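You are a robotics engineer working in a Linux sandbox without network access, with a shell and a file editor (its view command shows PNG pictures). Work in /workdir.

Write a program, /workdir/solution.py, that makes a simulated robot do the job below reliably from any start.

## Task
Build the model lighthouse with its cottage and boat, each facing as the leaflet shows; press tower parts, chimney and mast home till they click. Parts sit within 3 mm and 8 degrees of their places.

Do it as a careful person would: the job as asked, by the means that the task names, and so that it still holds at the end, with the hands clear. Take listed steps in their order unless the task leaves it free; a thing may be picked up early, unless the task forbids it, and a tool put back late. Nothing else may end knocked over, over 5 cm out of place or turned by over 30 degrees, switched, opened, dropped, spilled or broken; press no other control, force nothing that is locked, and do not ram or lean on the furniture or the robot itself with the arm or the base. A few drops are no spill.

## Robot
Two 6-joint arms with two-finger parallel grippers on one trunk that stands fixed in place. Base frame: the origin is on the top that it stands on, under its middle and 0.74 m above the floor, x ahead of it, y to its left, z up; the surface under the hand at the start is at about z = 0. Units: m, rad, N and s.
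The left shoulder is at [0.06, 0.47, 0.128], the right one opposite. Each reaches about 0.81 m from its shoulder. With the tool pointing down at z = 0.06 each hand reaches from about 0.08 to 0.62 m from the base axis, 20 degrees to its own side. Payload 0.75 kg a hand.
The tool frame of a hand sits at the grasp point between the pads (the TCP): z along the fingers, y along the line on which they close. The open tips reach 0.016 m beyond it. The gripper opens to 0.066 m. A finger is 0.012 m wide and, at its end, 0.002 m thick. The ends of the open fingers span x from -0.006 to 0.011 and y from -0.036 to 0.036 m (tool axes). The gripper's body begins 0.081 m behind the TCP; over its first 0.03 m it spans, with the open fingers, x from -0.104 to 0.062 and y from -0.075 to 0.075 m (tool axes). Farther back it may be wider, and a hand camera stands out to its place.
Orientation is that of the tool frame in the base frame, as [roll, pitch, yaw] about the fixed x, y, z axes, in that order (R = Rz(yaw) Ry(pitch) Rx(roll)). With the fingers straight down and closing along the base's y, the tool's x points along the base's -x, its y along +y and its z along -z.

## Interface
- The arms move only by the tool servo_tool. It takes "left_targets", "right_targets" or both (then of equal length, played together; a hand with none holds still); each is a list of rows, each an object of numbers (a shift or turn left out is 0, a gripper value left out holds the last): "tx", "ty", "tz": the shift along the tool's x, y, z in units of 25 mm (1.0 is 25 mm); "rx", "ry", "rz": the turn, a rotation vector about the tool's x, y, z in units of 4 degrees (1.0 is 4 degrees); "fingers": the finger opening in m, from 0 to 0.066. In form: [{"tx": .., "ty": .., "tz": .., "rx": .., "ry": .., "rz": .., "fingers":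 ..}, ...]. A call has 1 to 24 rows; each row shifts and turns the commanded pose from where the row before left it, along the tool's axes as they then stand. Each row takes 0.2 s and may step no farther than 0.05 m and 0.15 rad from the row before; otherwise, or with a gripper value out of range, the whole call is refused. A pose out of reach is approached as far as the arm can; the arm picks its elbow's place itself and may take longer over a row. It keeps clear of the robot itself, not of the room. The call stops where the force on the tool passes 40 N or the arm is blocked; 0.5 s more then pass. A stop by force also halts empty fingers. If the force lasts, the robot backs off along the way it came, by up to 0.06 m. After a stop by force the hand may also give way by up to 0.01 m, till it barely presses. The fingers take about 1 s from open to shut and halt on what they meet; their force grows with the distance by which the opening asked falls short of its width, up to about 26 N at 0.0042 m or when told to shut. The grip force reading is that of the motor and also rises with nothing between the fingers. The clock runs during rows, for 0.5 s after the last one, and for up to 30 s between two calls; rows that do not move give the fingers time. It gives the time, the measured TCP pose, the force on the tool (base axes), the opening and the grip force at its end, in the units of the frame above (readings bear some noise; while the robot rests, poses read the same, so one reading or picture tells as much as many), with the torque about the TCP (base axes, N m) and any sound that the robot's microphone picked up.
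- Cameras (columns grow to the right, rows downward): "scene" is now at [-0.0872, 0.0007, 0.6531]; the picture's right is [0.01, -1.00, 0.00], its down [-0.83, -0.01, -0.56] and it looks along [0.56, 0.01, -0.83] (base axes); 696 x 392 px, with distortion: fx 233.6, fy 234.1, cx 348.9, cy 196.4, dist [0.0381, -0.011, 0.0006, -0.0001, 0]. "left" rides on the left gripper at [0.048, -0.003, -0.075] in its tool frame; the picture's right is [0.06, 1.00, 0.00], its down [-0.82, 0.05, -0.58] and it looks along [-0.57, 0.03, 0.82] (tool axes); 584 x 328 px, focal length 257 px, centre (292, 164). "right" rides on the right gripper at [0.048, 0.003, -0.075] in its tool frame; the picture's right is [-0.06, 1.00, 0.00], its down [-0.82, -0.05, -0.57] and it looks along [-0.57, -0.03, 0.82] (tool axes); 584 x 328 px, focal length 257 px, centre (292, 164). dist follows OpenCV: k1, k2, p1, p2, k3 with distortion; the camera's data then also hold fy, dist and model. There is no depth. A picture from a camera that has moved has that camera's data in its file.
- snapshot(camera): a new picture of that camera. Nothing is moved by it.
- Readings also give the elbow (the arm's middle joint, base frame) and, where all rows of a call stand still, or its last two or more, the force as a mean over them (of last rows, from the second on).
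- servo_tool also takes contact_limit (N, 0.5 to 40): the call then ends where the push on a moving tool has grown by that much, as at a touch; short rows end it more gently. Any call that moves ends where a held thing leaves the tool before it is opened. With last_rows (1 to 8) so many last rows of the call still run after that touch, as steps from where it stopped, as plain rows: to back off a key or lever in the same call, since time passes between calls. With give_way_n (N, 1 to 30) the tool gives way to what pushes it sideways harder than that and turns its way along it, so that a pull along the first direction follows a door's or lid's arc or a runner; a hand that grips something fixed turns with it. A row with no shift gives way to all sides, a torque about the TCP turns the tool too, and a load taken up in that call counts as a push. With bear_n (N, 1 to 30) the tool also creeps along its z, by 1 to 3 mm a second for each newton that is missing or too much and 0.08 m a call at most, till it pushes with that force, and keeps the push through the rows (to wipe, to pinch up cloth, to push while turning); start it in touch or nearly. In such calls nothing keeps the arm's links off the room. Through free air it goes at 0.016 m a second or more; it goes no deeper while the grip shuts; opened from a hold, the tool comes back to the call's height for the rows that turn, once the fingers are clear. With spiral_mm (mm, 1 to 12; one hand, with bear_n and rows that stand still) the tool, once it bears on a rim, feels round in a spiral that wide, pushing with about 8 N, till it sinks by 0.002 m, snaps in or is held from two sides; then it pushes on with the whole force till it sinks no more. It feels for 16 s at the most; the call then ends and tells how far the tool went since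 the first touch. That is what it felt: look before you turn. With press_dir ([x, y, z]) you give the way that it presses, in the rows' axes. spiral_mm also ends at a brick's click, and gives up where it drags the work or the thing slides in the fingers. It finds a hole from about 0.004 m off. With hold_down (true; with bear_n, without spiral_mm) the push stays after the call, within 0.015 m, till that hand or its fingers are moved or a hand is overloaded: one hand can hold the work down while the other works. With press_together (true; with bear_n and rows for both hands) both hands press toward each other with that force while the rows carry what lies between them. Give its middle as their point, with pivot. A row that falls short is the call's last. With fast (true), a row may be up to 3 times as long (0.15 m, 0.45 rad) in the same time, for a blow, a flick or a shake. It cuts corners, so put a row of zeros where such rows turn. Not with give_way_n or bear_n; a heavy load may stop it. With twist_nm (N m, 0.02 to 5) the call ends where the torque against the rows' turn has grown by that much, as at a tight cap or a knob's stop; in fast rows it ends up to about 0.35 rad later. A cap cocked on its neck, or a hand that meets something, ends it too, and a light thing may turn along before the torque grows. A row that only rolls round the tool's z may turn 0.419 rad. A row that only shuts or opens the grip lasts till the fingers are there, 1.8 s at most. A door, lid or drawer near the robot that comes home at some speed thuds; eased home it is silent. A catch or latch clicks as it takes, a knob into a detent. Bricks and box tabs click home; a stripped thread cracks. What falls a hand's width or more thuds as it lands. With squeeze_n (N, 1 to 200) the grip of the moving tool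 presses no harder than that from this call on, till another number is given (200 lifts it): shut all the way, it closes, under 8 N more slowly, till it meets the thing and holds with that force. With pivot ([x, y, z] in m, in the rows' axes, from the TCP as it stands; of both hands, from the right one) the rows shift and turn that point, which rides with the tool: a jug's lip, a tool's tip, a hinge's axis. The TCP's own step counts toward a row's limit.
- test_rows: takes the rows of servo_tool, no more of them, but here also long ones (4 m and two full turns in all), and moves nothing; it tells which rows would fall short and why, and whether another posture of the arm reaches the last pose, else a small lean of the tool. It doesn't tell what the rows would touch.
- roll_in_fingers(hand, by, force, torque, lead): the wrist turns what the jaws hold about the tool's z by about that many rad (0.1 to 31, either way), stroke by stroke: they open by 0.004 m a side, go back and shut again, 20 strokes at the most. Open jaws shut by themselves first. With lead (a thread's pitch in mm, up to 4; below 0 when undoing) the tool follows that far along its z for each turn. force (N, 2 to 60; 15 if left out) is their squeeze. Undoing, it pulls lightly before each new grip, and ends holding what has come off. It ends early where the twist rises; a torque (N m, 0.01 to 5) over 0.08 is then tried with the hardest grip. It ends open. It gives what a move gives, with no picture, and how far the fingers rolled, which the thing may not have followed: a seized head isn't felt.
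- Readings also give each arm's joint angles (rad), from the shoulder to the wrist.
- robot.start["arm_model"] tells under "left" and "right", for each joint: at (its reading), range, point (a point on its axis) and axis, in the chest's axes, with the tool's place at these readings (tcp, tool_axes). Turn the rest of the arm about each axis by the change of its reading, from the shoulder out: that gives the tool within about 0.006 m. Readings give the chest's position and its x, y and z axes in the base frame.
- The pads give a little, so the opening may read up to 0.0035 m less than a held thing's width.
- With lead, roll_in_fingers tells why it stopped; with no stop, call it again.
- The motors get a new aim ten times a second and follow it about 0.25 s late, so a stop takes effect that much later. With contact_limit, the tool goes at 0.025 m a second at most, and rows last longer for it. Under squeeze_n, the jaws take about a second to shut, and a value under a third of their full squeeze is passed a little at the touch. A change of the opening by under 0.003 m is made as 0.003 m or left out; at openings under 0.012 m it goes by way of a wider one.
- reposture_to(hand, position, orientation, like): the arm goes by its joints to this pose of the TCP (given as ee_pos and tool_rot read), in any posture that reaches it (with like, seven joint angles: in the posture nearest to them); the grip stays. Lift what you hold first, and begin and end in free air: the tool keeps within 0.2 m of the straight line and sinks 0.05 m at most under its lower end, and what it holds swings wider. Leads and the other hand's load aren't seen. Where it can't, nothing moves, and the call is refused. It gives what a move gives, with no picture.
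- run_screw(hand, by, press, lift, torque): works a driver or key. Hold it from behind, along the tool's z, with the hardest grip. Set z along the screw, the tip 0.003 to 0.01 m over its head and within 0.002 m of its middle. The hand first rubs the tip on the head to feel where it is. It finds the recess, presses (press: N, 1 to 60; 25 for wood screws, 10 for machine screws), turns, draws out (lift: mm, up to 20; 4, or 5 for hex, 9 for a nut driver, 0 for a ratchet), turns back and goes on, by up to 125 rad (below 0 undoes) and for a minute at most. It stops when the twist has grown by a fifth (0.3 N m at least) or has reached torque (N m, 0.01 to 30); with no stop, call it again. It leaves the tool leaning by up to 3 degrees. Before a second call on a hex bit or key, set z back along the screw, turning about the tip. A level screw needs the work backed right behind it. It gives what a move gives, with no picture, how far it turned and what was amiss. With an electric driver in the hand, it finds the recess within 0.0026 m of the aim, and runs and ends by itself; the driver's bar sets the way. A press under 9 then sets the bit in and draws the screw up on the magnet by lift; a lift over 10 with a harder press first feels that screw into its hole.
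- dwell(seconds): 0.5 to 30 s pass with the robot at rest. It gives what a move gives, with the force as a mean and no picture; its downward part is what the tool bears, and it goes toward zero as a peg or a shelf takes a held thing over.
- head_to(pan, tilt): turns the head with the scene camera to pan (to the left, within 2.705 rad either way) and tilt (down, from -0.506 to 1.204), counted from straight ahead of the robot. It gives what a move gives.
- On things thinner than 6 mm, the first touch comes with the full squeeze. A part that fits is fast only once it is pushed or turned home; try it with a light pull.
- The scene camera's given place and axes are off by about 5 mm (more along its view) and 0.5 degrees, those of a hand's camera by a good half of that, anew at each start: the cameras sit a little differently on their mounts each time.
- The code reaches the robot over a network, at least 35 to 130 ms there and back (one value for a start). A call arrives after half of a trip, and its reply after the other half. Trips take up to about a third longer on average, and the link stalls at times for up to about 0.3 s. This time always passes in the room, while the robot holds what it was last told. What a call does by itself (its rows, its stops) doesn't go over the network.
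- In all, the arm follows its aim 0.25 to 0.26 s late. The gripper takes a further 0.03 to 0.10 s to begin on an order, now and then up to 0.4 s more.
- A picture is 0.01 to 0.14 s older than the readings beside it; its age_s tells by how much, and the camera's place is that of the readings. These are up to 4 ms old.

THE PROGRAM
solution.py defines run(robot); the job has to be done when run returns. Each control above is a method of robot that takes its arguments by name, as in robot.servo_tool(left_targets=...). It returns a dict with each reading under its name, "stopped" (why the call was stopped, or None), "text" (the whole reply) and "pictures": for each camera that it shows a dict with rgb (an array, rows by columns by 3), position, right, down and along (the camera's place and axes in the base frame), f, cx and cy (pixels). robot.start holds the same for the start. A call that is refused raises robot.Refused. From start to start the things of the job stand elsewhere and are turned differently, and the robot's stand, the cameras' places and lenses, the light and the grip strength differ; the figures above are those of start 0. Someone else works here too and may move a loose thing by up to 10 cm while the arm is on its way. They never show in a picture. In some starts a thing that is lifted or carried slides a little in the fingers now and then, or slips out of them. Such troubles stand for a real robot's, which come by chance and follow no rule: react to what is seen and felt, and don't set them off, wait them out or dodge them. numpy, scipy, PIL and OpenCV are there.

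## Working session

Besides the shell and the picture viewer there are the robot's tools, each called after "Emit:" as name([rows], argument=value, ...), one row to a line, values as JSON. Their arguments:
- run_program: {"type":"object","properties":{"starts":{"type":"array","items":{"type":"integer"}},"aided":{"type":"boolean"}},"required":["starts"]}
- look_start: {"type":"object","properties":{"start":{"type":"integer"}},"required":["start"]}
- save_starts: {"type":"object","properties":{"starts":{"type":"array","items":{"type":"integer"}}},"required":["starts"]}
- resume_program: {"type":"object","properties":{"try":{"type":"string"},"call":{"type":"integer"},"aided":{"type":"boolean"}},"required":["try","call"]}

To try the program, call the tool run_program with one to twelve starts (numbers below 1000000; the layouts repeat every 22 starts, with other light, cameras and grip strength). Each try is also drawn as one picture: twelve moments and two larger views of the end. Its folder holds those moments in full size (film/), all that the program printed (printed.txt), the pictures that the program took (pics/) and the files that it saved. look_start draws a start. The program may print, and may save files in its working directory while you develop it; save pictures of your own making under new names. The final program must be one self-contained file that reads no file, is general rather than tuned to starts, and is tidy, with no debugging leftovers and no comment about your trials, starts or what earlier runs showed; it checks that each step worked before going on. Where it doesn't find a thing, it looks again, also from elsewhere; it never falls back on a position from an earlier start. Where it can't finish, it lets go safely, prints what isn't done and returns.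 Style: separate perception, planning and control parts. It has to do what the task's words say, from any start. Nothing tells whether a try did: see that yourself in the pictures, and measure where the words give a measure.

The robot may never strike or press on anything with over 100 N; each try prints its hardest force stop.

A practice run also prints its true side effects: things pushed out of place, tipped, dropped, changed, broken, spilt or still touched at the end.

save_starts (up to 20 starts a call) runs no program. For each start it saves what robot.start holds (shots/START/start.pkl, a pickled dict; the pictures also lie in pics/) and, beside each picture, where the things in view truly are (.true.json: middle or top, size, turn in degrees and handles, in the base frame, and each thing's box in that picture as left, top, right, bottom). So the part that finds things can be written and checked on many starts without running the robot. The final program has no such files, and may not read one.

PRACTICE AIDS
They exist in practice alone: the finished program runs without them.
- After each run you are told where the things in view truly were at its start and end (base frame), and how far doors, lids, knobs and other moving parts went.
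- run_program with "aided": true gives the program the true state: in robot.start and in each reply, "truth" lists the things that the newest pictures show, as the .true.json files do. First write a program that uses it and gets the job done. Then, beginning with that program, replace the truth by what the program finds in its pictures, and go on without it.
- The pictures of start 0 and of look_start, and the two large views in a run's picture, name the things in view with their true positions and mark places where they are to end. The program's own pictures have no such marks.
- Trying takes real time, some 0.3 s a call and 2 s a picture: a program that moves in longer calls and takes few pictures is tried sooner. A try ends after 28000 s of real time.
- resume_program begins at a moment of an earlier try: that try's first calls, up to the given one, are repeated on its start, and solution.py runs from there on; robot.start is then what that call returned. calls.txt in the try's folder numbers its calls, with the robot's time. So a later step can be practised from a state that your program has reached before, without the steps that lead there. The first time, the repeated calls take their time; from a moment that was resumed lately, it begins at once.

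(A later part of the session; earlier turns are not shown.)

```bash
cd /workdir && cat src/00_head.py src/10_frames.py src/20_shapes.py
```

```text
"""Builds the model lighthouse, its cottage and its boat on the island.

Geometry    frames, the shapes of the kit and the kinematics of the arms
Perception  finds things in pictures and keeps a joint estimate of things, arms and cameras
Planning    chooses grasps, regrasps, viewpoints and collision-free paths
Control     moves the soft arms accurately, picks, fits, presses and checks each part

Lengths are in metres and angles in radians, except in the shapes, which are drawn in millimetres.
"""
from collections import Counter
from contextlib import suppress
from dataclasses import dataclass, field
from functools import lru_cache

import cv2
import numpy as np
from scipy.sparse.csgraph import dijkstra
from scipy.spatial import ConvexHull
from scipy.spatial.transform import Rotation

MM = 0.001
DEG = np.pi / 180
UP = np.array([0.0, 0.0, 1.0])


class Trouble(Exception):
    """A step did not work."""


class GiveUp(Exception):
    """The job can't be finished."""
# ======================================================================================
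# Geometry: frames
# ======================================================================================

def turn(axis, angle):
    """Rotation matrices about the x (0), y (1) or z (2) axis."""
    angle = np.asarray(angle, float)
    i, j = (axis + 1) % 3, (axis + 2) % 3
    out = np.zeros(angle.shape + (3, 3))
    out[..., axis, axis] = 1
    out[..., i, i] = out[..., j, j] = np.cos(angle)
    out[..., j, i] = np.sin(angle)
    out[..., i, j] = -out[..., j, i]
    return out


def frame(position=(0, 0, 0), rotation=np.eye(3)):
    position = np.asarray(position, float)
    out = np.zeros(np.broadcast_shapes(position.shape[:-1], rotation.shape[:-2]) + (4, 4))
    out[..., :3, :3], out[..., :3, 3], out[..., 3, 3] = rotation, position, 1
    return out


def inverse(pose):
    back = np.swapaxes(pose[..., :3, :3], -1, -2)
    return frame(-(back @ pose[..., :3, 3:])[..., 0], back)


def apply(pose, points):
    return np.asarray(points, float) @ np.swapaxes(pose[..., :3, :3], -1, -2) + (
        pose[:3, 3] if pose.ndim == 2 else pose[..., None, :3, 3])


def shifted(pose, shift):
    return frame(pose[..., :3, 3] + shift, pose[..., :3, :3])


def nudge(pose, step):
    """The pose shifted by step[:3] and turned about its own origin by the rotation vector step[3:]."""
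    return frame(pose[:3, 3] + step[:3], cv2.Rodrigues(np.array(step[3:], float))[0] @ pose[:3, :3])


def difference(goal, pose):
    """The step that nudges pose to goal."""
    return np.r_[goal[:3, 3] - pose[:3, 3], Rotation.from_matrix(goal[:3, :3] @ pose[:3, :3].T).as_rotvec()]


def lever(offset):
    """Carries a small step of a rigid body over to a point of it that lies at offset."""
    x, y, z = offset
    out = np.eye(6)
    out[:3, 3:] = [[0, z, -y], [-z, 0, x], [y, -x, 0]]
    return out


def norm(vectors):
    return np.linalg.norm(vectors, axis=-1)


def unit(vectors):
    return vectors / np.maximum(norm(vectors)[..., None], 1e-12)


def heading(pose):
    return np.arctan2(pose[1, 0], pose[0, 0])


def wrap(angle):
    return (angle + np.pi) % (2 * np.pi) - np.pi


def spread(shift, angle):
    """A 6 x 6 covariance from the standard deviations of shift and angle (numbers or triples)."""
    return np.diag(np.r_[np.ones(3) * shift, np.ones(3) * angle] ** 2)
# ======================================================================================
# Geometry: shapes (millimetres)
# ======================================================================================

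PALETTE = {    # logarithms of red / green, blue / green and brightness: their means, then their deviations
    "none": (0, 0, 4.4, 0.7, 0.6, 0.9),
    "table": (0.30, -0.37, 4.58, 0.04, 0.06, 0.25), "tray": (-0.03, 0.03, 4.57, 0.035, 0.03, 0.22),
    "white": (0.08, -0.10, 4.93, 0.05, 0.06, 0.3), "wood": (0.15, -0.19, 5.0, 0.05, 0.07, 0.3),
    "red": (1.4, -0.5, 3.6, 0.5, 0.3, 0.55), "black": (0, 0.02, 3.6, 0.07, 0.07, 0.33),
    "glass": (0, -0.02, 5.05, 0.04, 0.05, 0.17), "yellow": (0.26, -1.2, 4.4, 0.07, 0.45, 0.45),
    "brass": (0.31, -1.0, 4.2, 0.1, 0.35, 0.4), "slate": (0.02, -0.01, 4.05, 0.06, 0.05, 0.3),
    "teal": (-0.8, 0, 3.8, 0.4, 0.06, 0.35), "brown": (0.36, -0.3, 3.6, 0.12, 0.15, 0.35),
    "clay": (0.68, -0.75, 4.25, 0.12, 0.28, 0.38), "navy": (-0.07, 0.14, 3.6, 0.16, 0.13, 0.35),
    "sea": (-0.49, 0.18, 4.5, 0.14, 0.05, 0.25), "rock": (0.12, -0.17, 4.68, 0.035, 0.04, 0.2),
    "stone": (0.08, -0.09, 4.98, 0.04, 0.04, 0.2), "card": (0.07, -0.11, 4.75, 0.05, 0.07, 0.4)}
MATERIALS = tuple(PALETTE)


def loft(rings, materials):
    """A surface through rings of equally many points, as corners, triangles and their materials."""
    count = len(rings[0])
    if isinstance(materials, str):
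        materials = [materials] * (len(rings) - 1)
    a = (np.arange(len(materials))[:, None] * count + np.arange(count)).ravel()
    b = a - a % count + (a + 1) % count
    paint = np.repeat([MATERIALS.index(name) for name in materials], count)
    return np.vstack(rings), np.r_[np.c_[a, b, b + count], np.c_[a, b + count, a + count]], np.r_[paint, paint]


def level(outline, z):
    return np.c_[np.asarray(outline, float), np.full(len(outline), z)]


def lathe(profile, materials, at=(0, 0), count=36):
    angles = np.arange(count) * 2 * np.pi / count
    return loft([level(np.c_[np.cos(angles), np.sin(angles)] * radius + at, z) for radius, z in profile], materials)


def hub(ring):
    return np.tile(np.mean(ring, 0), (len(ring), 1))


def closed(rings, material):
    return loft([hub(rings[0]), *rings, hub(rings[-1])], material)


def rectangle(width, depth, at=(0, 0)):
    return np.array([(-width, -depth), (width, -depth), (width, depth), (-width, depth)]) / 2 + at


def rounded(width, depth, radius):
    angles = (np.arange(4)[:, None] + np.linspace(0, 1, 5)) * np.pi / 2
    corners = np.array([(1, 1), (-1, 1), (-1, -1), (1, -1)])[:, None] * (width / 2 - radius, depth / 2 - radius)
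    return (np.stack([np.cos(angles), np.sin(angles)], -1) * radius + corners).reshape(-1, 2)


def inset(outline, by):
    along = unit(np.roll(outline, -1, 0) - outline)
    inward = np.c_[-along[:, 1], along[:, 0]]
    mitre = inward + np.roll(inward, 1, 0)
    return outline + by * mitre / (mitre * inward).sum(1, keepdims=True)


def prism(outline, low, high, material, chamfer=0.0, drop=None):
    outline, drop = np.asarray(outline, float), chamfer if drop is None else drop
    return closed([level(outline, low), level(outline, high - drop), level(inset(outline, chamfer), high)], material)


def round_peg(radius, low, high, at=(0, 0), count=32):
    return lathe([(0, low), (radius, low), (radius, high - 2), (radius - 1, high), (0, high)], "wood", at, count)


def square_peg(width, depth, low, high, at=(0, 0)):
    return prism(rectangle(width, depth, at), low, high, "wood", 1.3, 1.9)


def pane(left, right, low, high, y, quarter=0, y_high=None):
    """A painted door or window on the wall that faces -y, turned by so many quarters."""
    y_high = y if y_high is None else y_high
    ring = np.array([(left, y, low), (right, y, low), (right, y_high, high), (left, y_high, high)])
    ring = ring @ turn(2, quarter * np.pi / 2).T
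    return loft([ring, hub(ring)], "navy")


class Mesh:
    """Triangles, and the edges among them that can show in a picture."""

    def __init__(self, pieces, soft=False, clear=False):
        self.soft = soft      # its edges are rounded, so only the silhouette is of use
        self.clear = clear    # its far edges show through it
        corners, faces, paints, offset = [], [], [], 0
        for points, triangles, paint in pieces:
            _, first, same = np.unique(np.round(points, 6) + 0.0, axis=0, return_index=True, return_inverse=True)
            corners.append(points * MM)
            faces.append(first[same.ravel()][triangles] + offset)
            paints.append(paint)
            offset += len(points)
        self.corners, faces = np.vstack(corners), np.vstack(faces)
        a, b, c = self.corners[faces.T]
        normals = np.cross(b - a, c - a)
        real = norm(normals) > 1e-12
        self.faces, self.normals, self.paint = faces[real], unit(normals[real]), np.concatenate(paints)[real]
        self.areas = norm(normals[real]) / 2
        beside = {}
        for index, face in enumerate(self.faces):
            for pair in zip(face, np.roll(face, 1)):
                beside.setdefault((min(pair), max(pair)), []).append(index)
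        sides = np.array([(faces[0], faces[-1]) for faces in beside.values()])
        flatness = (self.normals[sides[:, 0]] * self.normals[sides[:, 1]]).sum(1)
        crease = (flatness < 0.55) | (np.ptp(self.paint[sides], axis=1) > 0) | (sides[:, 0] == sides[:, 1])
        keep = crease | (flatness < 0.9999)
        self.edges, self.sides, self.crease = np.array(list(beside))[keep], sides[keep], crease[keep]
        self.turned = np.zeros(len(self.edges), bool)    # the edges that look the same however it is turned about its axis
        self.low, self.high = self.corners.min(0), self.corners.max(0)
        self.middle = (self.low + self.high) / 2
        self.radius = norm(self.corners - self.middle).max()
        self.hull = self.corners[ConvexHull(self.corners).vertices]

    def scatter(self, count):
        """Points spread evenly over the surface, with their normals and materials."""
        total = np.cumsum(self.areas)
        face = np.searchsorted(total, (np.arange(count) + 0.5) / count * total[-1])
        shares = np.random.default_rng(0).dirichlet((1.5, 1.5, 1.5), count)
        return (self.corners[self.faces[face]] * shares[..., None]).sum(1), self.normals[face], self.paint[face]


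def block(width, depth, low, high, at=(0, 0), radius=0.0, pose=np.eye(4)):
    """A collision solid: its frame, its half sizes and the radius of its upright edges."""
    middle = frame(np.array([*at, (low + high) / 2]) * MM)
    return pose @ middle, np.array([width, depth, high - low]) / 2 * MM, radius * MM


def drum(radius, low, high, at=(0, 0)):
    return block(2 * radius, 2 * radius, low, high, at, radius)


@dataclass(eq=False)
class Kind:
    """A piece of the kit: how it looks, where it goes and how it can be held."""
    name: str
    mesh: Mesh
    solids: list
    round: bool = False     # it looks the same at every turn about its axis
    on: str = None          # the piece that it goes onto
    seat: tuple = None      # its place in that piece's frame
    depth: float = 0        # how far it slides on
    clicks: bool = False
    grips: tuple = ()       # azimuth of the lean (degrees), width, point of contact, how far behind the fingertips
    fold: int = 1           # in so many turns about its axis it looks and fits the same
    spare_grips: tuple = () # less sure ones, for places that the others don't reach
    facings: int = 1        # in so many turns about its axis only its details tell which way it faces
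    rise: float = None      # how high over its seat it comes clear, if that is more than the depth
    reversible: bool = False    # both its ends are alike
    stand: str = None       # what it comes standing in

    def __post_init__(self):
        self.rise, self.lathed, self.large = self.rise or self.depth, self.round or self.facings > 4, self.mesh.radius > 0.1
        if self.lathed:
            self.mesh.turned = self.mesh.paint[self.mesh.sides[:, 0]] != MATERIALS.index("navy")


ROCK = np.array([(-99.8, 65.6), (-113.7, 39.9), (-111.8, -5.2), (-95.8, -30.2), (-49.1, -33.4), (-22.2, -12.2),
                 (-21.3, -4.3), (29.7, -5.9), (69.6, 6.1), (79.6, 40.1), (61.6, 68.2), (-33.9, 66.5)])
SEA_TOP, ROCK_TOP, TRAY_FLOOR = 16, 30, 4
TOWER_AT, COTTAGE_AT, BOAT_AT = (-66, 18), (26, 34), (62, -43)


def island_kind():
    sea = rectangle(240, 150)
    pieces = [closed([level(inset(sea, 2), 0), level(sea, 2), level(sea, SEA_TOP - 2), level(inset(sea, 2), SEA_TOP)], "sea"),
              loft([level(ROCK, SEA_TOP), level(ROCK, ROCK_TOP - 2), level(inset(ROCK, 1.4), ROCK_TOP),
                    level(ROCK * 0 + (-45, 25), ROCK_TOP)], "rock"),
              square_peg(22, 22, ROCK_TOP, 40, TOWER_AT), square_peg(36, 18, ROCK_TOP, 38, COTTAGE_AT),
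              square_peg(26, 11, SEA_TOP, 23, BOAT_AT)]
    pieces += [prism(rectangle(23, 7.3, (-66, -36.3 - 7.3 * step)), SEA_TOP, 26 - 4 * step, "stone") for step in range(3)]
    return Kind("island", Mesh(pieces), [block(240, 150, 0, SEA_TOP), block(94, 100, 0, ROCK_TOP, (-67, 16), 22),
                                         block(130, 74, 0, ROCK_TOP, (15, 31), 15), block(23, 22, 0, 25, (-66, -43)),
                                         block(22, 22, 0, 40, TOWER_AT), block(36, 18, 0, 38, COTTAGE_AT),
                                         block(26, 11, 0, 23, BOAT_AT)])


def ring_kind(name, material, below, above, peg, on, seat, height=34, door=False):
    pieces = [lathe([(0, 0), (below, 0), (above, height), (0, height)], material, count=40),
              round_peg(peg, height, height + 10)]
    if door:
        pieces.append(pane(-6.2, 6.2, 2, 25, -below - 0.1, y_high=-below + 1.4))
    grips = [(azimuth, below + above, (0, 0, height * 0.55), 13) for azimuth in (range(0, 360, 15) if door else [0])]
    return Kind(name, Mesh(pieces), [drum(below, 0, height / 2), drum((below + above) / 2, 0, height),
                                     drum(peg, 0, height + 10)], not door, on, seat, 10, True, tuple(grips),
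                facings=72 if door else 1)


def tower_kinds():
    gallery = [lathe([(0, 0), (15.5, 0), (17.1, 9), (27, 9), (27, 20.7), (23.8, 20.7), (23.8, 14), (0, 14)], "black", count=40),
               lathe([(12, 14), (12, 20.5), (11, 22), (4, 22), (4, 14), (0, 14)], ["wood"] * 3 + ["black"] * 2)]
    beacon = [lathe([(0, 0), (1.6, 0), (3.65, 2.2), (3.65, 8.2), (7.45, 8.2), (7.45, 20.5), (4.9, 25.7), (0, 25.7)], "yellow", count=24)]
    glass = [lathe([(12, 0), (15.6, 0), (15.6, 38), (12, 38), (12, 0)], "glass", count=40)]
    dome = [lathe([(0, 0), (11, 0), (11, 6.4), (18.5, 6.4), (19, 14), (18, 16), (15, 21), (10.5, 26), (2.4, 29.6),
                   (2.4, 35), (3.8, 35.5), (1.8, 40), (0, 40)], ["red"] * 9 + ["brass"] * 3)]
    return [
        ring_kind("foot", "white", 29, 26.6, 13.4, "island", (*TOWER_AT, ROCK_TOP), 38, door=True),
        ring_kind("wide red ring", "red", 26.2, 24, 12.1, "foot", (0, 0, 38)),
        ring_kind("wide white ring", "white", 24.1, 21.8, 10.3, "wide red ring", (0, 0, 34)),
        ring_kind("narrow red ring", "red", 21.1, 18.9, 9.2, "wide white ring", (0, 0, 34)),
        ring_kind("narrow white ring", "white", 19.1, 17.2, 7.4, "narrow red ring", (0, 0, 34)),
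        Kind("gallery", Mesh(gallery), [drum(17, 0, 22), drum(27, 9, 21)], True, "narrow white ring", (0, 0, 34), 10, True,
             ((0, 54, (0, 0, 15), 8),)),
        Kind("beacon", Mesh(beacon), [drum(3, 0, 8), drum(7.5, 8, 26)], True, "gallery", (0, 0, 14.2), 7.8, False,
             ((0, 15, (0, 0, 17.5), 4),), stand="holder"),
        Kind("glass", Mesh(glass, clear=True), [drum(15.6, 0, 38)], True, "gallery", (0, 0, 14), 8, True, ((0, 31, (0, 0, 25), 12),),
             rise=27, reversible=True),
        Kind("dome", Mesh(dome), [drum(11, 0, 26), drum(19, 6.4, 18), drum(4, 0, 40)], True, "glass", (0, 0, 31.6), 6.4, True,
             ((0, 38, (0, 0, 11.5), 7),))]


def cottage_kinds():
    walls = [prism(rectangle(52, 34), 0, 27.5, "white"), square_peg(32, 16, 27.5, 35), pane(-4.4, 4.4, 0.3, 17.7, -17.1),
             pane(12, 20, 10.5, 19.2, -17.1), pane(-20, -12, 10.5, 19.2, -17.1)]
    gables = [np.array([(x, -20, 0), (x, 20, 0), (x, 20, 8.5), (x, 0, 22.7), (x, -20, 8.5)]) for x in (-28, 28)]
    stack = np.array([(10, -7, 17.7), (24, -7, 17.7), (24, 0, 22.7), (24, 7, 17.7), (10, 7, 17.7), (10, 0, 22.7)])
    roof = [closed(gables, "slate"), closed([stack, level(stack[:, :2], 28.6)], "white"), round_peg(3, 28.6, 38, (17, 0), 16)]
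    chimney = [lathe([(3.5, 8), (3.5, 0), (6.3, 0), (6.3, 16), (3.5, 16), (3.5, 8)], ["black"] + ["clay"] * 3 + ["black"], count=24)]
    return [
        Kind("cottage", Mesh(walls), [block(52, 34, 0, 27.5), block(32, 16, 0, 35)], False, "island", (*COTTAGE_AT, ROCK_TOP),
             8, False, tuple((azimuth, 52 if azimuth % 180 else 34, (0, 0, 17), 11) for azimuth in (0, 90, 180, 270)), facings=2),
        Kind("roof", Mesh(roof), [block(56, 40, 0, 10), block(56, 20, 0, 20), block(14, 14, 0, 28.6, (17, 0)),
                                  drum(3, 0, 38, (17, 0))], False, "cottage", (0, 0, 27.5), 7.5, False,
             tuple((azimuth, 56, (0, 0, 11), 7) if azimuth % 180 else (azimuth, 40, (0, 0, 6), 4) for azimuth in (0, 90, 180, 270)),
             facings=2),
        Kind("chimney", Mesh(chimney), [drum(6.3, 0, 16)], True, "roof", (17, 0, 28.6), 9.4, True, ((0, 12.6, (0, 0, 9), 4.5),),
             reversible=True)]


def boat_kinds():
    side = [(-36, 11), (-22.3, 14), (9.8, 14), (26, 8)]
    plan = np.array([(x, -y) for x, y in side] + [(36, 0)] + side[::-1])
    boat = [loft([level(plan * 0, 0), level(plan, 0), level(plan, 17.5), level(plan * (0.915, 0.86) - (0.3, 0), 17.51),
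                  level(plan * 0, 17.51)], ["teal"] * 3 + ["wood"]),
            square_peg(10, 10, 17.5, 24.8, (-19, 0)), round_peg(2.6, 17.5, 27, (13, 0), 16)]
    wheelhouse = [prism(rectangle(18, 18), 0, 18.5, "yellow"), prism(rectangle(20.4, 20.4), 18.5, 20, "white")]
    wheelhouse += [pane(-5.3, 5.3, 10.2, 14.8, -9.1, quarter) for quarter in range(4)]
    mast = [lathe([(0, 0), (6, 0), (6, 16), (2.5, 16), (1.8, 58.4), (3.2, 61), (1.9, 64), (0, 64)],
                  ["brown"] * 4 + ["red"] * 3, count=20)]
    return [
        Kind("boat", Mesh(boat), [block(56, 28, 0, 17.5, (-8, 0), 5), block(30, 14, 0, 17.5, (21, 0), 7),
                                  block(10, 10, 0, 24.8, (-19, 0)), drum(2.6, 0, 27, (13, 0))], False, "island",
             (*BOAT_AT, SEA_TOP), 7, False, ((0, 28, (-5, 0, 10), 7), (180, 28, (-5, 0, 10), 7)), facings=2,
             spare_grips=tuple((azimuth, 5.2, (13, 0, 23), 2) for azimuth in range(0, 360, 15))),
        Kind("wheelhouse", Mesh(wheelhouse), [block(19, 19, 0, 20)], False, "boat", (-19, 0, 17.5), 7.3, False,
             ((0, 20, (0, 0, 12), 6),), fold=4, spare_grips=((45, 27, (0, 0, 15), 7),)),
        Kind("mast", Mesh(mast), [drum(6, 0, 16), drum(3, 0, 64)], True, "boat", (13, 0, 17.5), 9.5, True,
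             ((0, 12, (0, 0, 10), 5),), stand="peg")]


def fixture_kinds():
    tray = [loft([level(rounded(*size), z) for *size, z in [(264, 313, 14, 0), (271, 321, 14, 6), (268, 318, 12.5, 13),
                                                           (262, 312, 10, 13), (255, 305, 8, 4), (0, 0, 0, 4)]], "tray")]
    rims = [block(8, 321, 0, 13, (x, 0)) for x in (-131.5, 131.5)] + [block(271, 8, 0, 13, (0, y)) for y in (-156.5, 156.5)]
    slope = frame((0, -0.095, 0), turn(0, -30 * DEG))
    board = prism(rectangle(420, 3), 0, 305, "card")
    leaflet = [prism(rectangle(420, 193), 0, 2, "card"), (apply(slope, board[0] * MM) / MM, *board[1:])]
    leaflet += [closed([np.array([(x + side, -92, 2), (x + side, 84, 2), (x + side, 22, 200)]) for side in (-1.5, 1.5)], "card")
                for x in (-126, 126)]
    return [Kind("tray", Mesh(tray, soft=True), [block(262, 312, 0, TRAY_FLOOR), *rims]),
            Kind("leaflet", Mesh(leaflet), [block(420, 4, 0, 305, pose=slope), block(256, 110, 0, 150, (0, 30))]),
            Kind("holder", Mesh([lathe([(0, 0), (9.6, 0), (9.6, 11), (0, 11)], "wood", count=24)]), [drum(9.6, 0, 11)], True),
            Kind("peg", Mesh([round_peg(2.6, 0, 8, count=12)]), [drum(2.6, 0, 8)], True)]


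PARTS = tower_kinds() + cottage_kinds() + boat_kinds()    # in the order of the leaflet's steps
KINDS = {kind.name: kind for kind in [island_kind(), *PARTS, *fixture_kinds()]}


def stack(kind):
    """The pieces from the island up to this one."""
    return [] if kind.on is None else stack(KINDS[kind.on]) + [kind]


def lying(kind, down):
    """The pose of a piece on the ground with this direction of its own pointing down."""
    rotation = turn(1, np.arccos(np.clip(-down[2], -1, 1))) @ turn(2, -np.arctan2(down[1], down[0]))
    return frame(-UP * (kind.mesh.hull @ rotation[2]).min(), rotation)


def distinct(kind, downs, angle):
    """Those of the directions that lie at least an angle apart, allowing for the piece's symmetry."""
    kept = []
    for down in downs:
        if kind.lathed:
            down = np.array([np.hypot(*down[:2]), 0, -abs(down[2]) if kind.reversible else down[2]])
        alike = turn(2, np.arange(kind.fold) * 2 * np.pi / kind.fold) @ down
        if not kept or (alike @ np.transpose(kept)).max() < np.cos(angle):
            kept.append(down)
    return kept


@lru_cache
def rests(kind):
    """The poses in which a piece lies firmly on level ground, upright first."""
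    hull = ConvexHull(kind.mesh.hull)
    cones = kind.mesh.hull[hull.simplices] - kind.mesh.middle
    volumes = np.abs(np.linalg.det(cones))
    points = kind.mesh.hull - kind.mesh.middle - volumes @ cones.sum(1) / 4 / volumes.sum()
    rocked = turn(2, np.arange(12) * 30 * DEG) @ turn(1, 16 * DEG) @ -UP
    downs = sorted(hull.equations[:, :3], key=lambda down: (points @ down).max())
    firm = [down for down in downs
            if (points @ (rocked @ lying(kind, down)[:3, :3]).T).max(0).min() > (points @ down).max() - 0.1 * MM]
    return [lying(kind, down) for down in distinct(kind, [-UP] + firm, 25 * DEG)]


@lru_cache
def tumbles(kind):
    """Poses with every side down, as a piece has that leans on something."""
    heights = np.linspace(-1, 1, 400)
    downs = turn(2, np.arange(400) * 2.4)[:, :, 0] * np.sqrt(1 - heights ** 2)[:, None] + np.outer(heights, UP)
    return [shifted(lying(kind, down), UP * lift) for down in distinct(kind, downs, (15 if kind.lathed else 26) * DEG)
            for lift in (0, 7 * MM)]


def finger_hulls(opening):
    """Convex clouds of points in the tool frame that enclose what a hand's camera sees of its fingers."""
    wedge = [(-2.5, 0, 16), (7.5, 0, 16), (7.5, 1.5, 16), (25, 2, -60), (25, 27, -60), (-14, 2.5, -75), (-14, 90, -75)]
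    bar = [(x, y, z) for x, z in ((26, -43), (32, -50), (20, -60)) for y in (6, 30)]
    return [(np.array(cloud) * MM + (0, opening / 2, 0)) * (1, side, 1) for cloud in (wedge, bar) for side in (1, -1)]
```

```bash
cd /workdir && cat src/30_kin.py src/40_vision.py
```

```text
# ======================================================================================
# Geometry: arms
# ======================================================================================

SIDES = ("left", "right")
OTHER = {"left": "right", "right": "left"}
SHOULDER = {"left": np.array([0.06, 0.47, 0.128]), "right": np.array([0.06, -0.47, 0.128])}
SENSE = {"left": -1, "right": 1}
UPPER_ARM, FOREARM, HAND = np.array([0.05955, 0, 0.3]), 0.3, 0.1997
LOWEST = np.array([-3.0, -1.75, 0.36, -3.0, 0.25, -3.0])
HIGHEST = np.array([3.0, 1.2, 2.55, 3.0, 2.15, 3.0])
WIDE_OPEN = 0.066


def links(side, joints):
    """The frames of the upper arm, the forearm and the tool at these joint angles."""
    q = np.moveaxis(np.asarray(joints, float), -1, 0)
    sense = SENSE[side]
    upper = turn(2, sense * q[0]) @ turn(1, q[1])
    elbow = SHOULDER[side] + upper @ UPPER_ARM
    fore = upper @ turn(1, q[2]) @ turn(2, sense * q[3])
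    hand = fore @ turn(1, q[4]) @ turn(2, sense * q[5])
    tcp = elbow + FOREARM * fore[..., 2] + HAND * hand[..., 2]
    return frame(SHOULDER[side], upper), frame(elbow, fore), frame(tcp, hand)


def forward(side, joints):
    return links(side, joints)[2]


def backward(side, tool):
    """The joint angles that put the tool there; NaN where it is out of reach."""
    wrist = tool[..., :3, 3] - HAND * tool[..., :3, 2] - SHOULDER[side]
    upper, crook = norm(UPPER_ARM), np.arctan2(UPPER_ARM[0], UPPER_ARM[2])
    cosine = (norm(wrist) ** 2 - upper ** 2 - FOREARM ** 2) / (2 * upper * FOREARM)
    bend = np.where(np.abs(cosine) < 1, np.arccos(np.clip(cosine, -1, 1)), np.nan)
    waist = np.arctan2(wrist[..., 1], wrist[..., 0])
    shoulder = (np.arctan2(norm(wrist[..., :2]), wrist[..., 2]) - crook
                - np.arctan2(FOREARM * np.sin(bend), upper + FOREARM * np.cos(bend)))
    rest = turn(1, -shoulder - bend - crook) @ turn(2, -waist) @ tool[..., :3, :3]
    sense = SENSE[side]
    return np.stack([sense * waist, shoulder, bend + crook,
                     sense * np.arctan2(rest[..., 1, 2], rest[..., 0, 2]),
                     np.arccos(np.clip(rest[..., 2, 2], -1, 1)),
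                     sense * np.arctan2(rest[..., 2, 1], -rest[..., 2, 0])], -1)


def within_range(joints):
    return ((joints > LOWEST) & (joints < HIGHEST)).all(-1)


def jacobian(side, joints):
    """How the tool shifts and turns with each joint."""
    upper, fore, tool = links(side, joints)
    sense, wrist = SENSE[side], tool[..., :3, 3] - HAND * tool[..., :3, 2]
    axes = np.stack(np.broadcast_arrays(sense * UP, upper[..., :3, 1], upper[..., :3, 1], sense * fore[..., :3, 2],
                                        fore[..., :3, 1], sense * tool[..., :3, 2]), -2)
    points = np.stack([upper[..., :3, 3]] * 2 + [fore[..., :3, 3]] + [wrist] * 3, -2)
    return np.swapaxes(np.concatenate([np.cross(axes, tool[..., None, :3, 3] - points), axes], -1), -1, -2)


def leaning(azimuth, lean):
    """The tool's rotation with the fingers leaning from straight down toward the azimuth.

    With a positive lean the hand's camera is on the lower side.
    """
    return turn(2, azimuth) @ turn(1, np.pi - np.asarray(lean))
# ======================================================================================
# Perception: pictures
# ======================================================================================

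WORKSPACE = np.array([(0.43, 0), (0.37, 0.62)])    # the middle and the half sizes of the ground that the arms work on


class View:
    """One picture, with the pose of its camera and the bodies (mesh, pose) that are expected in it."""

    def __init__(self, picture):
        rgb = np.asarray(picture["rgb"])
        self.focal, self.centre = picture["f"], np.array([picture["cx"], picture["cy"]]) - 0.5
        if "dist" in picture:
            lens = np.array([[self.focal, 0, self.centre[0]], [0, picture["fy"], self.centre[1]], [0, 0, 1]])
            ideal = lens.copy()
            ideal[1, 1] = self.focal
            rgb = cv2.undistort(rgb, lens, np.array(picture["dist"], float), None, ideal)
        self.image = cv2.GaussianBlur(rgb.astype("f4"), (0, 0), 0.6)
        self.size = np.array(rgb.shape[1::-1])
        axes = np.c_[picture["right"], picture["down"], picture["along"]]
        self.pose = frame(picture["position"], Rotation.from_matrix(axes).as_matrix())
        self.usable = np.pad(np.ones(self.size[::-1] - 6, bool), 3)
        self.maps = {}

    def project(self, seen):
        """Pixels of points in the camera's frame."""
        return seen[..., :2] / np.maximum(seen[..., 2:], 1e-4) * self.focal + self.centre

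    def pixels(self, points):
        return self.project(apply(inverse(self.pose), points))

    def rays(self, pixels):
        return np.concatenate([(pixels - self.centre) / self.focal, np.ones_like(pixels[..., :1])], -1)

    def lookup(self, table, pixels):
        index = np.clip(np.rint(pixels), 0, self.size - 1).astype(int)
        return table[index[..., 1], index[..., 0]]

    def colours(self, pixels):
        pixels = pixels.astype("f4")
        return cv2.remap(self.image, pixels[..., 0], pixels[..., 1], cv2.INTER_LINEAR, borderMode=cv2.BORDER_REPLICATE)

    def slopes(self):
        """For each of eight directions, how clear an edge runs across it at each pixel (0 to 1)."""
        if "slopes" not in self.maps:
            smooth = cv2.GaussianBlur(self.image, (0, 0), 0.8)
            across, down = (cv2.Sobel(smooth, -1, *order) / 8 for order in ((1, 0), (0, 1)))
            sizes = np.array([contrast(across * np.float32(np.cos(a)) + down * np.float32(np.sin(a)), smooth)
                              for a in np.arange(8) * np.pi / 8])
            clear = np.tanh(sizes / 0.07) * (sizes / (sizes.max(0) + 1e-6)) ** 3 * self.usable
            self.maps["slopes"] = np.moveaxis(clear, 0, -1).astype("f4")
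        return self.maps["slopes"]

    def ground(self, pixels):
        """Where the rays of pixels meet the table's plane."""
        rays = self.rays(pixels) @ self.pose[:3, :3].T
        return self.pose[:3, 3] - rays * (self.pose[2, 3] / np.minimum(rays[..., 2:], -1e-3))

    def tones(self):
        """The picture in the palette's terms, balanced so that the table and the trays have their usual colours."""
        if "tones" not in self.maps:
            logs = np.log(self.image + 8)
            tones = np.stack([logs[..., 0] - logs[..., 1], logs[..., 2] - logs[..., 1], logs.mean(-1)], -1)
            pixels = np.mgrid[:self.size[0]:4, :self.size[1]:4].reshape(2, -1).T
            pixels = pixels[in_workspace(self.ground(pixels)) & self.lookup(self.usable, pixels)]
            offsets = np.vstack([self.lookup(tones, pixels) - PALETTE[name][:3] for name in ("table", "tray")])
            cast = np.zeros(3)
            for width in (2, 1.5, 1, 1):
                weights = np.exp(-0.5 * (((offsets - cast) / (0.05, 0.05, 0.3) / width) ** 2).sum(1))
                cast = weights @ offsets / (weights.sum() + 5)
            self.maps["tones"] = (tones - cast).astype("f4")
        return self.maps["tones"]

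    def likeness(self):
        """For each material and pixel, how much more the pixel looks like it than like the bare ground (0 to 1)."""
        if "likeness" not in self.maps:
            odds = np.array([likelihood(self.tones(), material) for material in range(len(MATERIALS))], "f4")
            ground = odds[:3].sum(0) - odds * (np.arange(len(odds)) < 3)[:, None, None]
            self.maps["likeness"] = (odds / (odds + ground + 1e-6)).astype("f2")
        return self.maps["likeness"]

    def cover(self, clouds, margin=0):
        """The pixels inside the convex hulls of clouds of points."""
        covered = np.zeros(self.usable.shape, "u1")
        for cloud in clouds:
            seen = apply(inverse(self.pose), cloud)
            if seen[:, 2].max() > 0.02:
                pixels = self.project(np.c_[seen[:, :2], np.maximum(seen[:, 2], 0.005)])
                cv2.fillConvexPoly(covered, cv2.convexHull(np.rint(pixels).astype("i4")), 1)
        return cv2.dilate(covered, np.ones((2 * margin + 1,) * 2, "u1")) > 0

    def cast(self, bodies, pixels):
        """Depth, index of the body and material that each pixel shows."""
        rays, to_camera = self.rays(pixels), inverse(self.pose)
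        depth, which, paint = np.full(len(rays), 9.0), np.full(len(rays), -1), np.zeros(len(rays), int)
        for index, (mesh, pose) in enumerate(bodies):
            corners, chosen = apply(to_camera @ pose, mesh.corners), np.arange(len(rays))
            if corners[:, 2].min() > 0.005:
                box = self.project(corners)
                chosen = np.flatnonzero(((pixels >= box.min(0)) & (pixels <= box.max(0))).all(1))
            if not len(chosen) or corners[:, 2].max() < 0.005:
                continue
            facing = np.flatnonzero((mesh.normals @ (to_camera @ pose)[:3, :3].T * corners[mesh.faces[:, 0]]).sum(1) < 0)
            if not len(facing):
                continue
            triangles = corners[mesh.faces[facing].T]
            walls = np.cross(triangles, np.roll(triangles, -1, 0))
            sides = rays[chosen] @ np.swapaxes(walls, 1, 2)
            volume = (walls[0] * triangles[2]).sum(1)
            hits = np.where(sides.max(0) <= 0, volume / np.minimum(sides.sum(0), -1e-20), 9.0)
            first, nearest = hits.argmin(1), hits.min(1)
            nearer = nearest < depth[chosen]
            hit = chosen[nearer]
            depth[hit], which[hit], paint[hit] = nearest[nearer], index, mesh.paint[facing[first[nearer]]]
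        return depth, which, paint

    def outline(self, bodies, most=160):
        """Points on the visible edges of the first body, or None."""
        mesh, pose = bodies[0]
        relative = inverse(self.pose) @ pose
        corners = apply(relative, mesh.corners)
        facing = ((mesh.normals @ relative[:3, :3].T * corners[mesh.faces[:, 0]]).sum(1) < 0)[mesh.sides]
        shown = np.flatnonzero(((facing[:, 0] != facing[:, 1]) | (mesh.crease & (facing[:, 0] | mesh.clear)))
                               & (corners[mesh.edges][..., 2].max(1) > 0.02))
        if not len(shown):
            return None
        start, end = corners[mesh.edges[shown].T]
        lengths = norm(np.cross(unit(start), unit(end))) * self.focal
        total = np.r_[0, np.cumsum(lengths)]
        gap = np.clip(total[-1] / most / 1.5, 1.5, 9)
        marks = np.arange(gap / 2, total[-1], gap)
        edge = np.searchsorted(total, marks) - 1
        points = start[edge] + (end - start)[edge] * ((marks - total[edge]) / lengths[edge])[:, None]
        inside = (points[:, 2] > 0.02) & self.lookup(self.usable, self.project(points))
        points, edge = points[inside], edge[inside]
        pixels = self.project(points)
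        normals = unit(self.project(points + unit(end - start)[edge] * 1e-4) - pixels)[:, ::-1] * (-1, 1)
        depth, which, paint = (found.reshape(3, -1) for found in self.cast(
            bodies, np.vstack([pixels, pixels - 1.2 * normals, pixels + 1.2 * normals])))
        sharp = (np.abs(depth[1] - depth[2]) > 0.006) | facing[shown[edge]].all(1)
        distinct = (paint[1] != paint[2]) | (sharp & (not mesh.soft))
        keep = (depth[0] > points[:, 2] - 0.0008) & (which[1:] == 0).any(0) & distinct
        if mesh.clear:
            keep = self.cast(bodies[1:], pixels)[0] > points[:, 2] - 0.0008
        keep[keep] = ~repeats(pixels[keep], normals[keep], gap)
        if keep.sum() < 8:
            return None
        off = np.abs(depth[1:] - points[:, 2])
        flip = (which[1] != 0) | ((which[2] == 0) & (off[1] < off[0]))
        return Outline(apply(inverse(relative), points[keep]), np.where(flip[:, None], -normals, normals)[keep],
                       mesh.turned[shown[edge]][keep], gap * keep.sum() / total[-1] * (1 + 2 * mesh.soft), gap)

    def find_edges(self, pixels, outline, reach):
        """For each pixel, how far along its normal the edge lies in the picture, and how clear it is."""
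        steps = np.arange(-reach - 1, reach + 1.01, 0.5)
        line = pixels[:, None] + outline.normals[:, None] * steps[:, None]
        along = outline.normals[:, None, ::-1] * (1, -1)
        colours = (self.colours(line) + self.colours(line + along) + self.colours(line - along)) / 3
        strength = contrast(colours[:, 2:] - colours[:, :-2], colours[:, 1:-1])
        peak = ((strength[:, 1:-1] >= strength[:, :-2]) & (strength[:, 1:-1] > strength[:, 2:])
                & self.lookup(self.usable, line[:, 2:-2]))
        steps = steps[2:-2]
        merit = peak * np.tanh(strength[:, 1:-1] / 0.25) * np.exp(-0.5 * (steps / (0.7 * reach)) ** 2)
        best, rows = merit.argmax(1), np.arange(len(pixels))
        before, top, after = (strength[rows, best + k] for k in range(3))
        offsets = steps[best] + 0.25 * (before - after) / np.minimum(before - 2 * top + after, -1e-6)
        weights = (merit.max(1) > 0) * np.clip((top - 0.03) / 0.1, 0, 1)
        return np.where(weights > 0, offsets, 0), weights

    def sensitivity(self, pose, outline, direction=None):
        """How far an outline's pixels move along their normals, or a given direction, when the body's pose is nudged."""
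        normals = outline.normals if direction is None else np.tile(direction, (len(outline.points), 1))
        arms, axis = outline.points @ pose[:3, :3].T, pose[:3, 2]
        seen = apply(inverse(self.pose), arms + pose[:3, 3])
        push = np.c_[normals, -(normals * seen[:, :2]).sum(1) / seen[:, 2]] * self.focal / seen[:, 2:]
        push = push @ self.pose[:3, :3].T
        twist = np.cross(arms, push)
        return np.c_[push, twist - np.outer(twist @ axis * outline.turned, axis)]

    def bias(self, mesh, pose, outline):
        """The covariance of the error that all edges of one fit share, as they are blurred and drawn roughly."""
        middle = apply(pose, outline.points).mean(0)
        sight = middle - self.pose[:3, 3]
        distance, size = norm(sight), norm(outline.points - outline.points.mean(0)).mean()
        slip = 0.2 * distance / self.focal + (1 if mesh.soft else 0.1) * MM
        covariance = spread(slip, slip / size)
        covariance[:3, :3] += np.outer(sight, sight) * (slip / size) ** 2
        back = lever(pose[:3, 3] - middle)
        return back @ covariance @ back.T


def likelihood(tones, material):
    """How likely tones are for a material (an index, or one for each tone); the tails are heavy."""
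    entry = np.array(list(PALETTE.values()), "f4")[material]
    distance = (((tones - entry[..., :3]) / entry[..., 3:]) ** 2).sum(-1)
    return (1 + distance / 8) ** -5.5 / entry[..., 3:].prod(-1)


def in_workspace(points):
    return (np.abs(points[..., :2] - WORKSPACE[0]) < WORKSPACE[1]).all(-1)


def ground_grid(step):
    (x, y), (depth, width) = WORKSPACE
    return np.mgrid[x - depth:x + depth:step, y - width:y + width:step, 0:1].reshape(3, -1).T


def repeats(pixels, normals, gap):
    """Which points of an outline lie on a stretch of edge that an earlier point stands for."""
    offsets = pixels[:, None] - pixels
    across = np.abs((offsets * normals).sum(-1))
    along = np.abs((offsets * normals[:, ::-1] * (1, -1)).sum(-1))
    return np.tril((across < 1.5) & (along < 0.55 * gap) & (np.abs(normals @ normals.T) > 0.9), -1).any(1)


def contrast(change, colour):
    """The size of a change of colour relative to the brightness; a change of hue counts more than one of shade."""
    shade = (change * unit(colour + 12)).sum(-1) ** 2
    return np.sqrt(0.5 * shade + 4 * np.maximum((change ** 2).sum(-1) - shade, 0)) / (colour.mean(-1) + 30)


@dataclass
class Outline:
    points: np.ndarray      # in the body's frame
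    normals: np.ndarray     # in the picture, outward
    turned: np.ndarray      # whether a point's edge stays where it is when the body turns about its axis
    share: float            # how much of the body's edges is in sight
    gap: float              # pixels from point to point


@dataclass
class Fit:
    pose: np.ndarray
    information: np.ndarray
    quality: float
    outline: Outline


def interior(view, bodies, count=300):
    """A grid of the usable pixels that show the first body, with their materials and the area that each stands for."""
    box = view.pixels(apply(bodies[0][1], bodies[0][0].hull))
    low, high = np.clip(box.min(0), 0, view.size), np.clip(box.max(0), 0, view.size)
    step = max(np.sqrt(np.prod(high - low) / count), 1)
    pixels = np.mgrid[low[0]:high[0]:step, low[1]:high[1]:step].reshape(2, -1).T
    pixels = pixels[view.lookup(view.usable, pixels)]
    _, which, paint = view.cast(bodies, pixels)
    return pixels[which == 0], paint[which == 0], step ** 2


def colour_match(view, bodies):
    pixels, paint, _ = interior(view, bodies)
    index = np.clip(np.rint(pixels), 0, view.size - 1).astype(int)
    return view.likeness()[paint, index[:, 1], index[:, 0]].astype(float).sum() / (len(paint) + 1)


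def refine(view, bodies, expected, prior, reaches=(5, 3.5, 2.5, 2)):
    """Fits the first body to the edges near it; prior is the covariance of its pose about the expected one."""
    (mesh, pose), others = bodies[0], list(bodies[1:])
    stiffness = np.linalg.inv(prior)
    outline = None
    for stage, reach in enumerate(reaches):
        if stage % 2 == 0:
            outline = view.outline([(mesh, pose)] + others)
            if outline is None:
                return None
        pixels = view.pixels(apply(pose, outline.points))
        offsets, clear = view.find_edges(pixels, outline, reach)
        goals = (pixels * outline.normals).sum(1) + offsets
        for _ in range(3):
            misses = goals - (view.pixels(apply(pose, outline.points)) * outline.normals).sum(1)
            matrix = view.sensitivity(pose, outline)
            weights = clear / (1 + (misses / (0.3 * reach)) ** 2) * min(outline.gap / 3, 1.5)
            information = matrix.T @ (matrix * weights[:, None])
            pose = nudge(pose, np.linalg.solve(information + stiffness,
                                               matrix.T @ (weights * misses) + stiffness @ difference(expected, pose)))
    return Fit(pose, information, float(np.mean(clear * np.exp(-0.5 * (misses / 0.9) ** 2))), outline)


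def slide(view, pose, outline, prior, span):
    """Slides the outline over the picture; gives the best score and the pose that goes with it."""
    pick = np.linspace(0, len(outline.points) - 1, min(len(outline.points), 70)).astype(int)
    points, normals = outline.points[pick], outline.normals[pick]
    pixels = view.pixels(apply(pose, points))
    matrices = [view.sensitivity(pose, outline, axis)[pick] for axis in np.eye(2)]
    mean = np.array([matrix.mean(0) for matrix in matrices])
    blur = mean @ prior @ mean.T + np.eye(2)
    marks = np.arange(-span, span + 1, 2 if span > 12 else 1)
    shifts = np.stack(np.meshgrid(marks, marks), -1).reshape(-1, 2)
    distance = (shifts @ np.linalg.inv(blur) * shifts).sum(1)
    shifts, distance = shifts[distance < 16], distance[distance < 16]
    index = np.clip(np.rint(pixels).astype(int) + shifts[:, None], 0, view.size - 1)
    direction = np.rint(np.arctan2(normals[:, 1], normals[:, 0]) * 8 / np.pi).astype(int) % 8
    scores = view.slopes()[index[..., 1], index[..., 0], direction].mean(1) - 0.004 * distance
    best, matrix = scores.argmax(), np.vstack(matrices)
    step = np.linalg.solve(matrix.T @ matrix + np.linalg.inv(prior), matrix.T @ np.repeat(shifts[best], len(points)))
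    return scores[best], nudge(pose, step)


def register(view, bodies, prior, outline):
    """Fits the first body, searching as widely as the prior asks."""
    mesh, expected = bodies[0]
    matrix = view.sensitivity(expected, outline)
    doubt = np.sqrt(np.percentile((matrix @ prior * matrix).sum(1), 90))
    if doubt < 1.8:
        return refine(view, bodies, expected, prior)
    moves = np.array([view.sensitivity(expected, outline, axis) for axis in np.eye(2)])
    root = np.linalg.cholesky(prior)
    _, sizes, modes = np.linalg.svd((moves - moves.mean(1, keepdims=True)).reshape(-1, 6) @ root, full_matrices=False)
    counts = np.minimum(np.rint(sizes[:2] / np.sqrt(len(matrix)) / 1.5), 4).astype(int)
    trials = []
    for a in np.linspace(-2, 2, 2 * counts[0] + 1) * (counts[0] > 0):
        for b in np.linspace(-2, 2, 2 * counts[1] + 1) * (counts[1] > 0):
            if a * a + b * b < 6:
                pose = nudge(expected, root @ (a * modes[0] + b * modes[1]))
                trials.append(slide(view, pose, outline, prior, int(min(3.5 * doubt + 2, 70))))
    trials.sort(key=lambda trial: -trial[0])
    fits = [refine(view, [(mesh, pose)] + list(bodies[1:]), expected, prior) for _, pose in trials[:3]]
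    return max(filter(None, fits), key=lambda fit: fit.quality, default=None)
```

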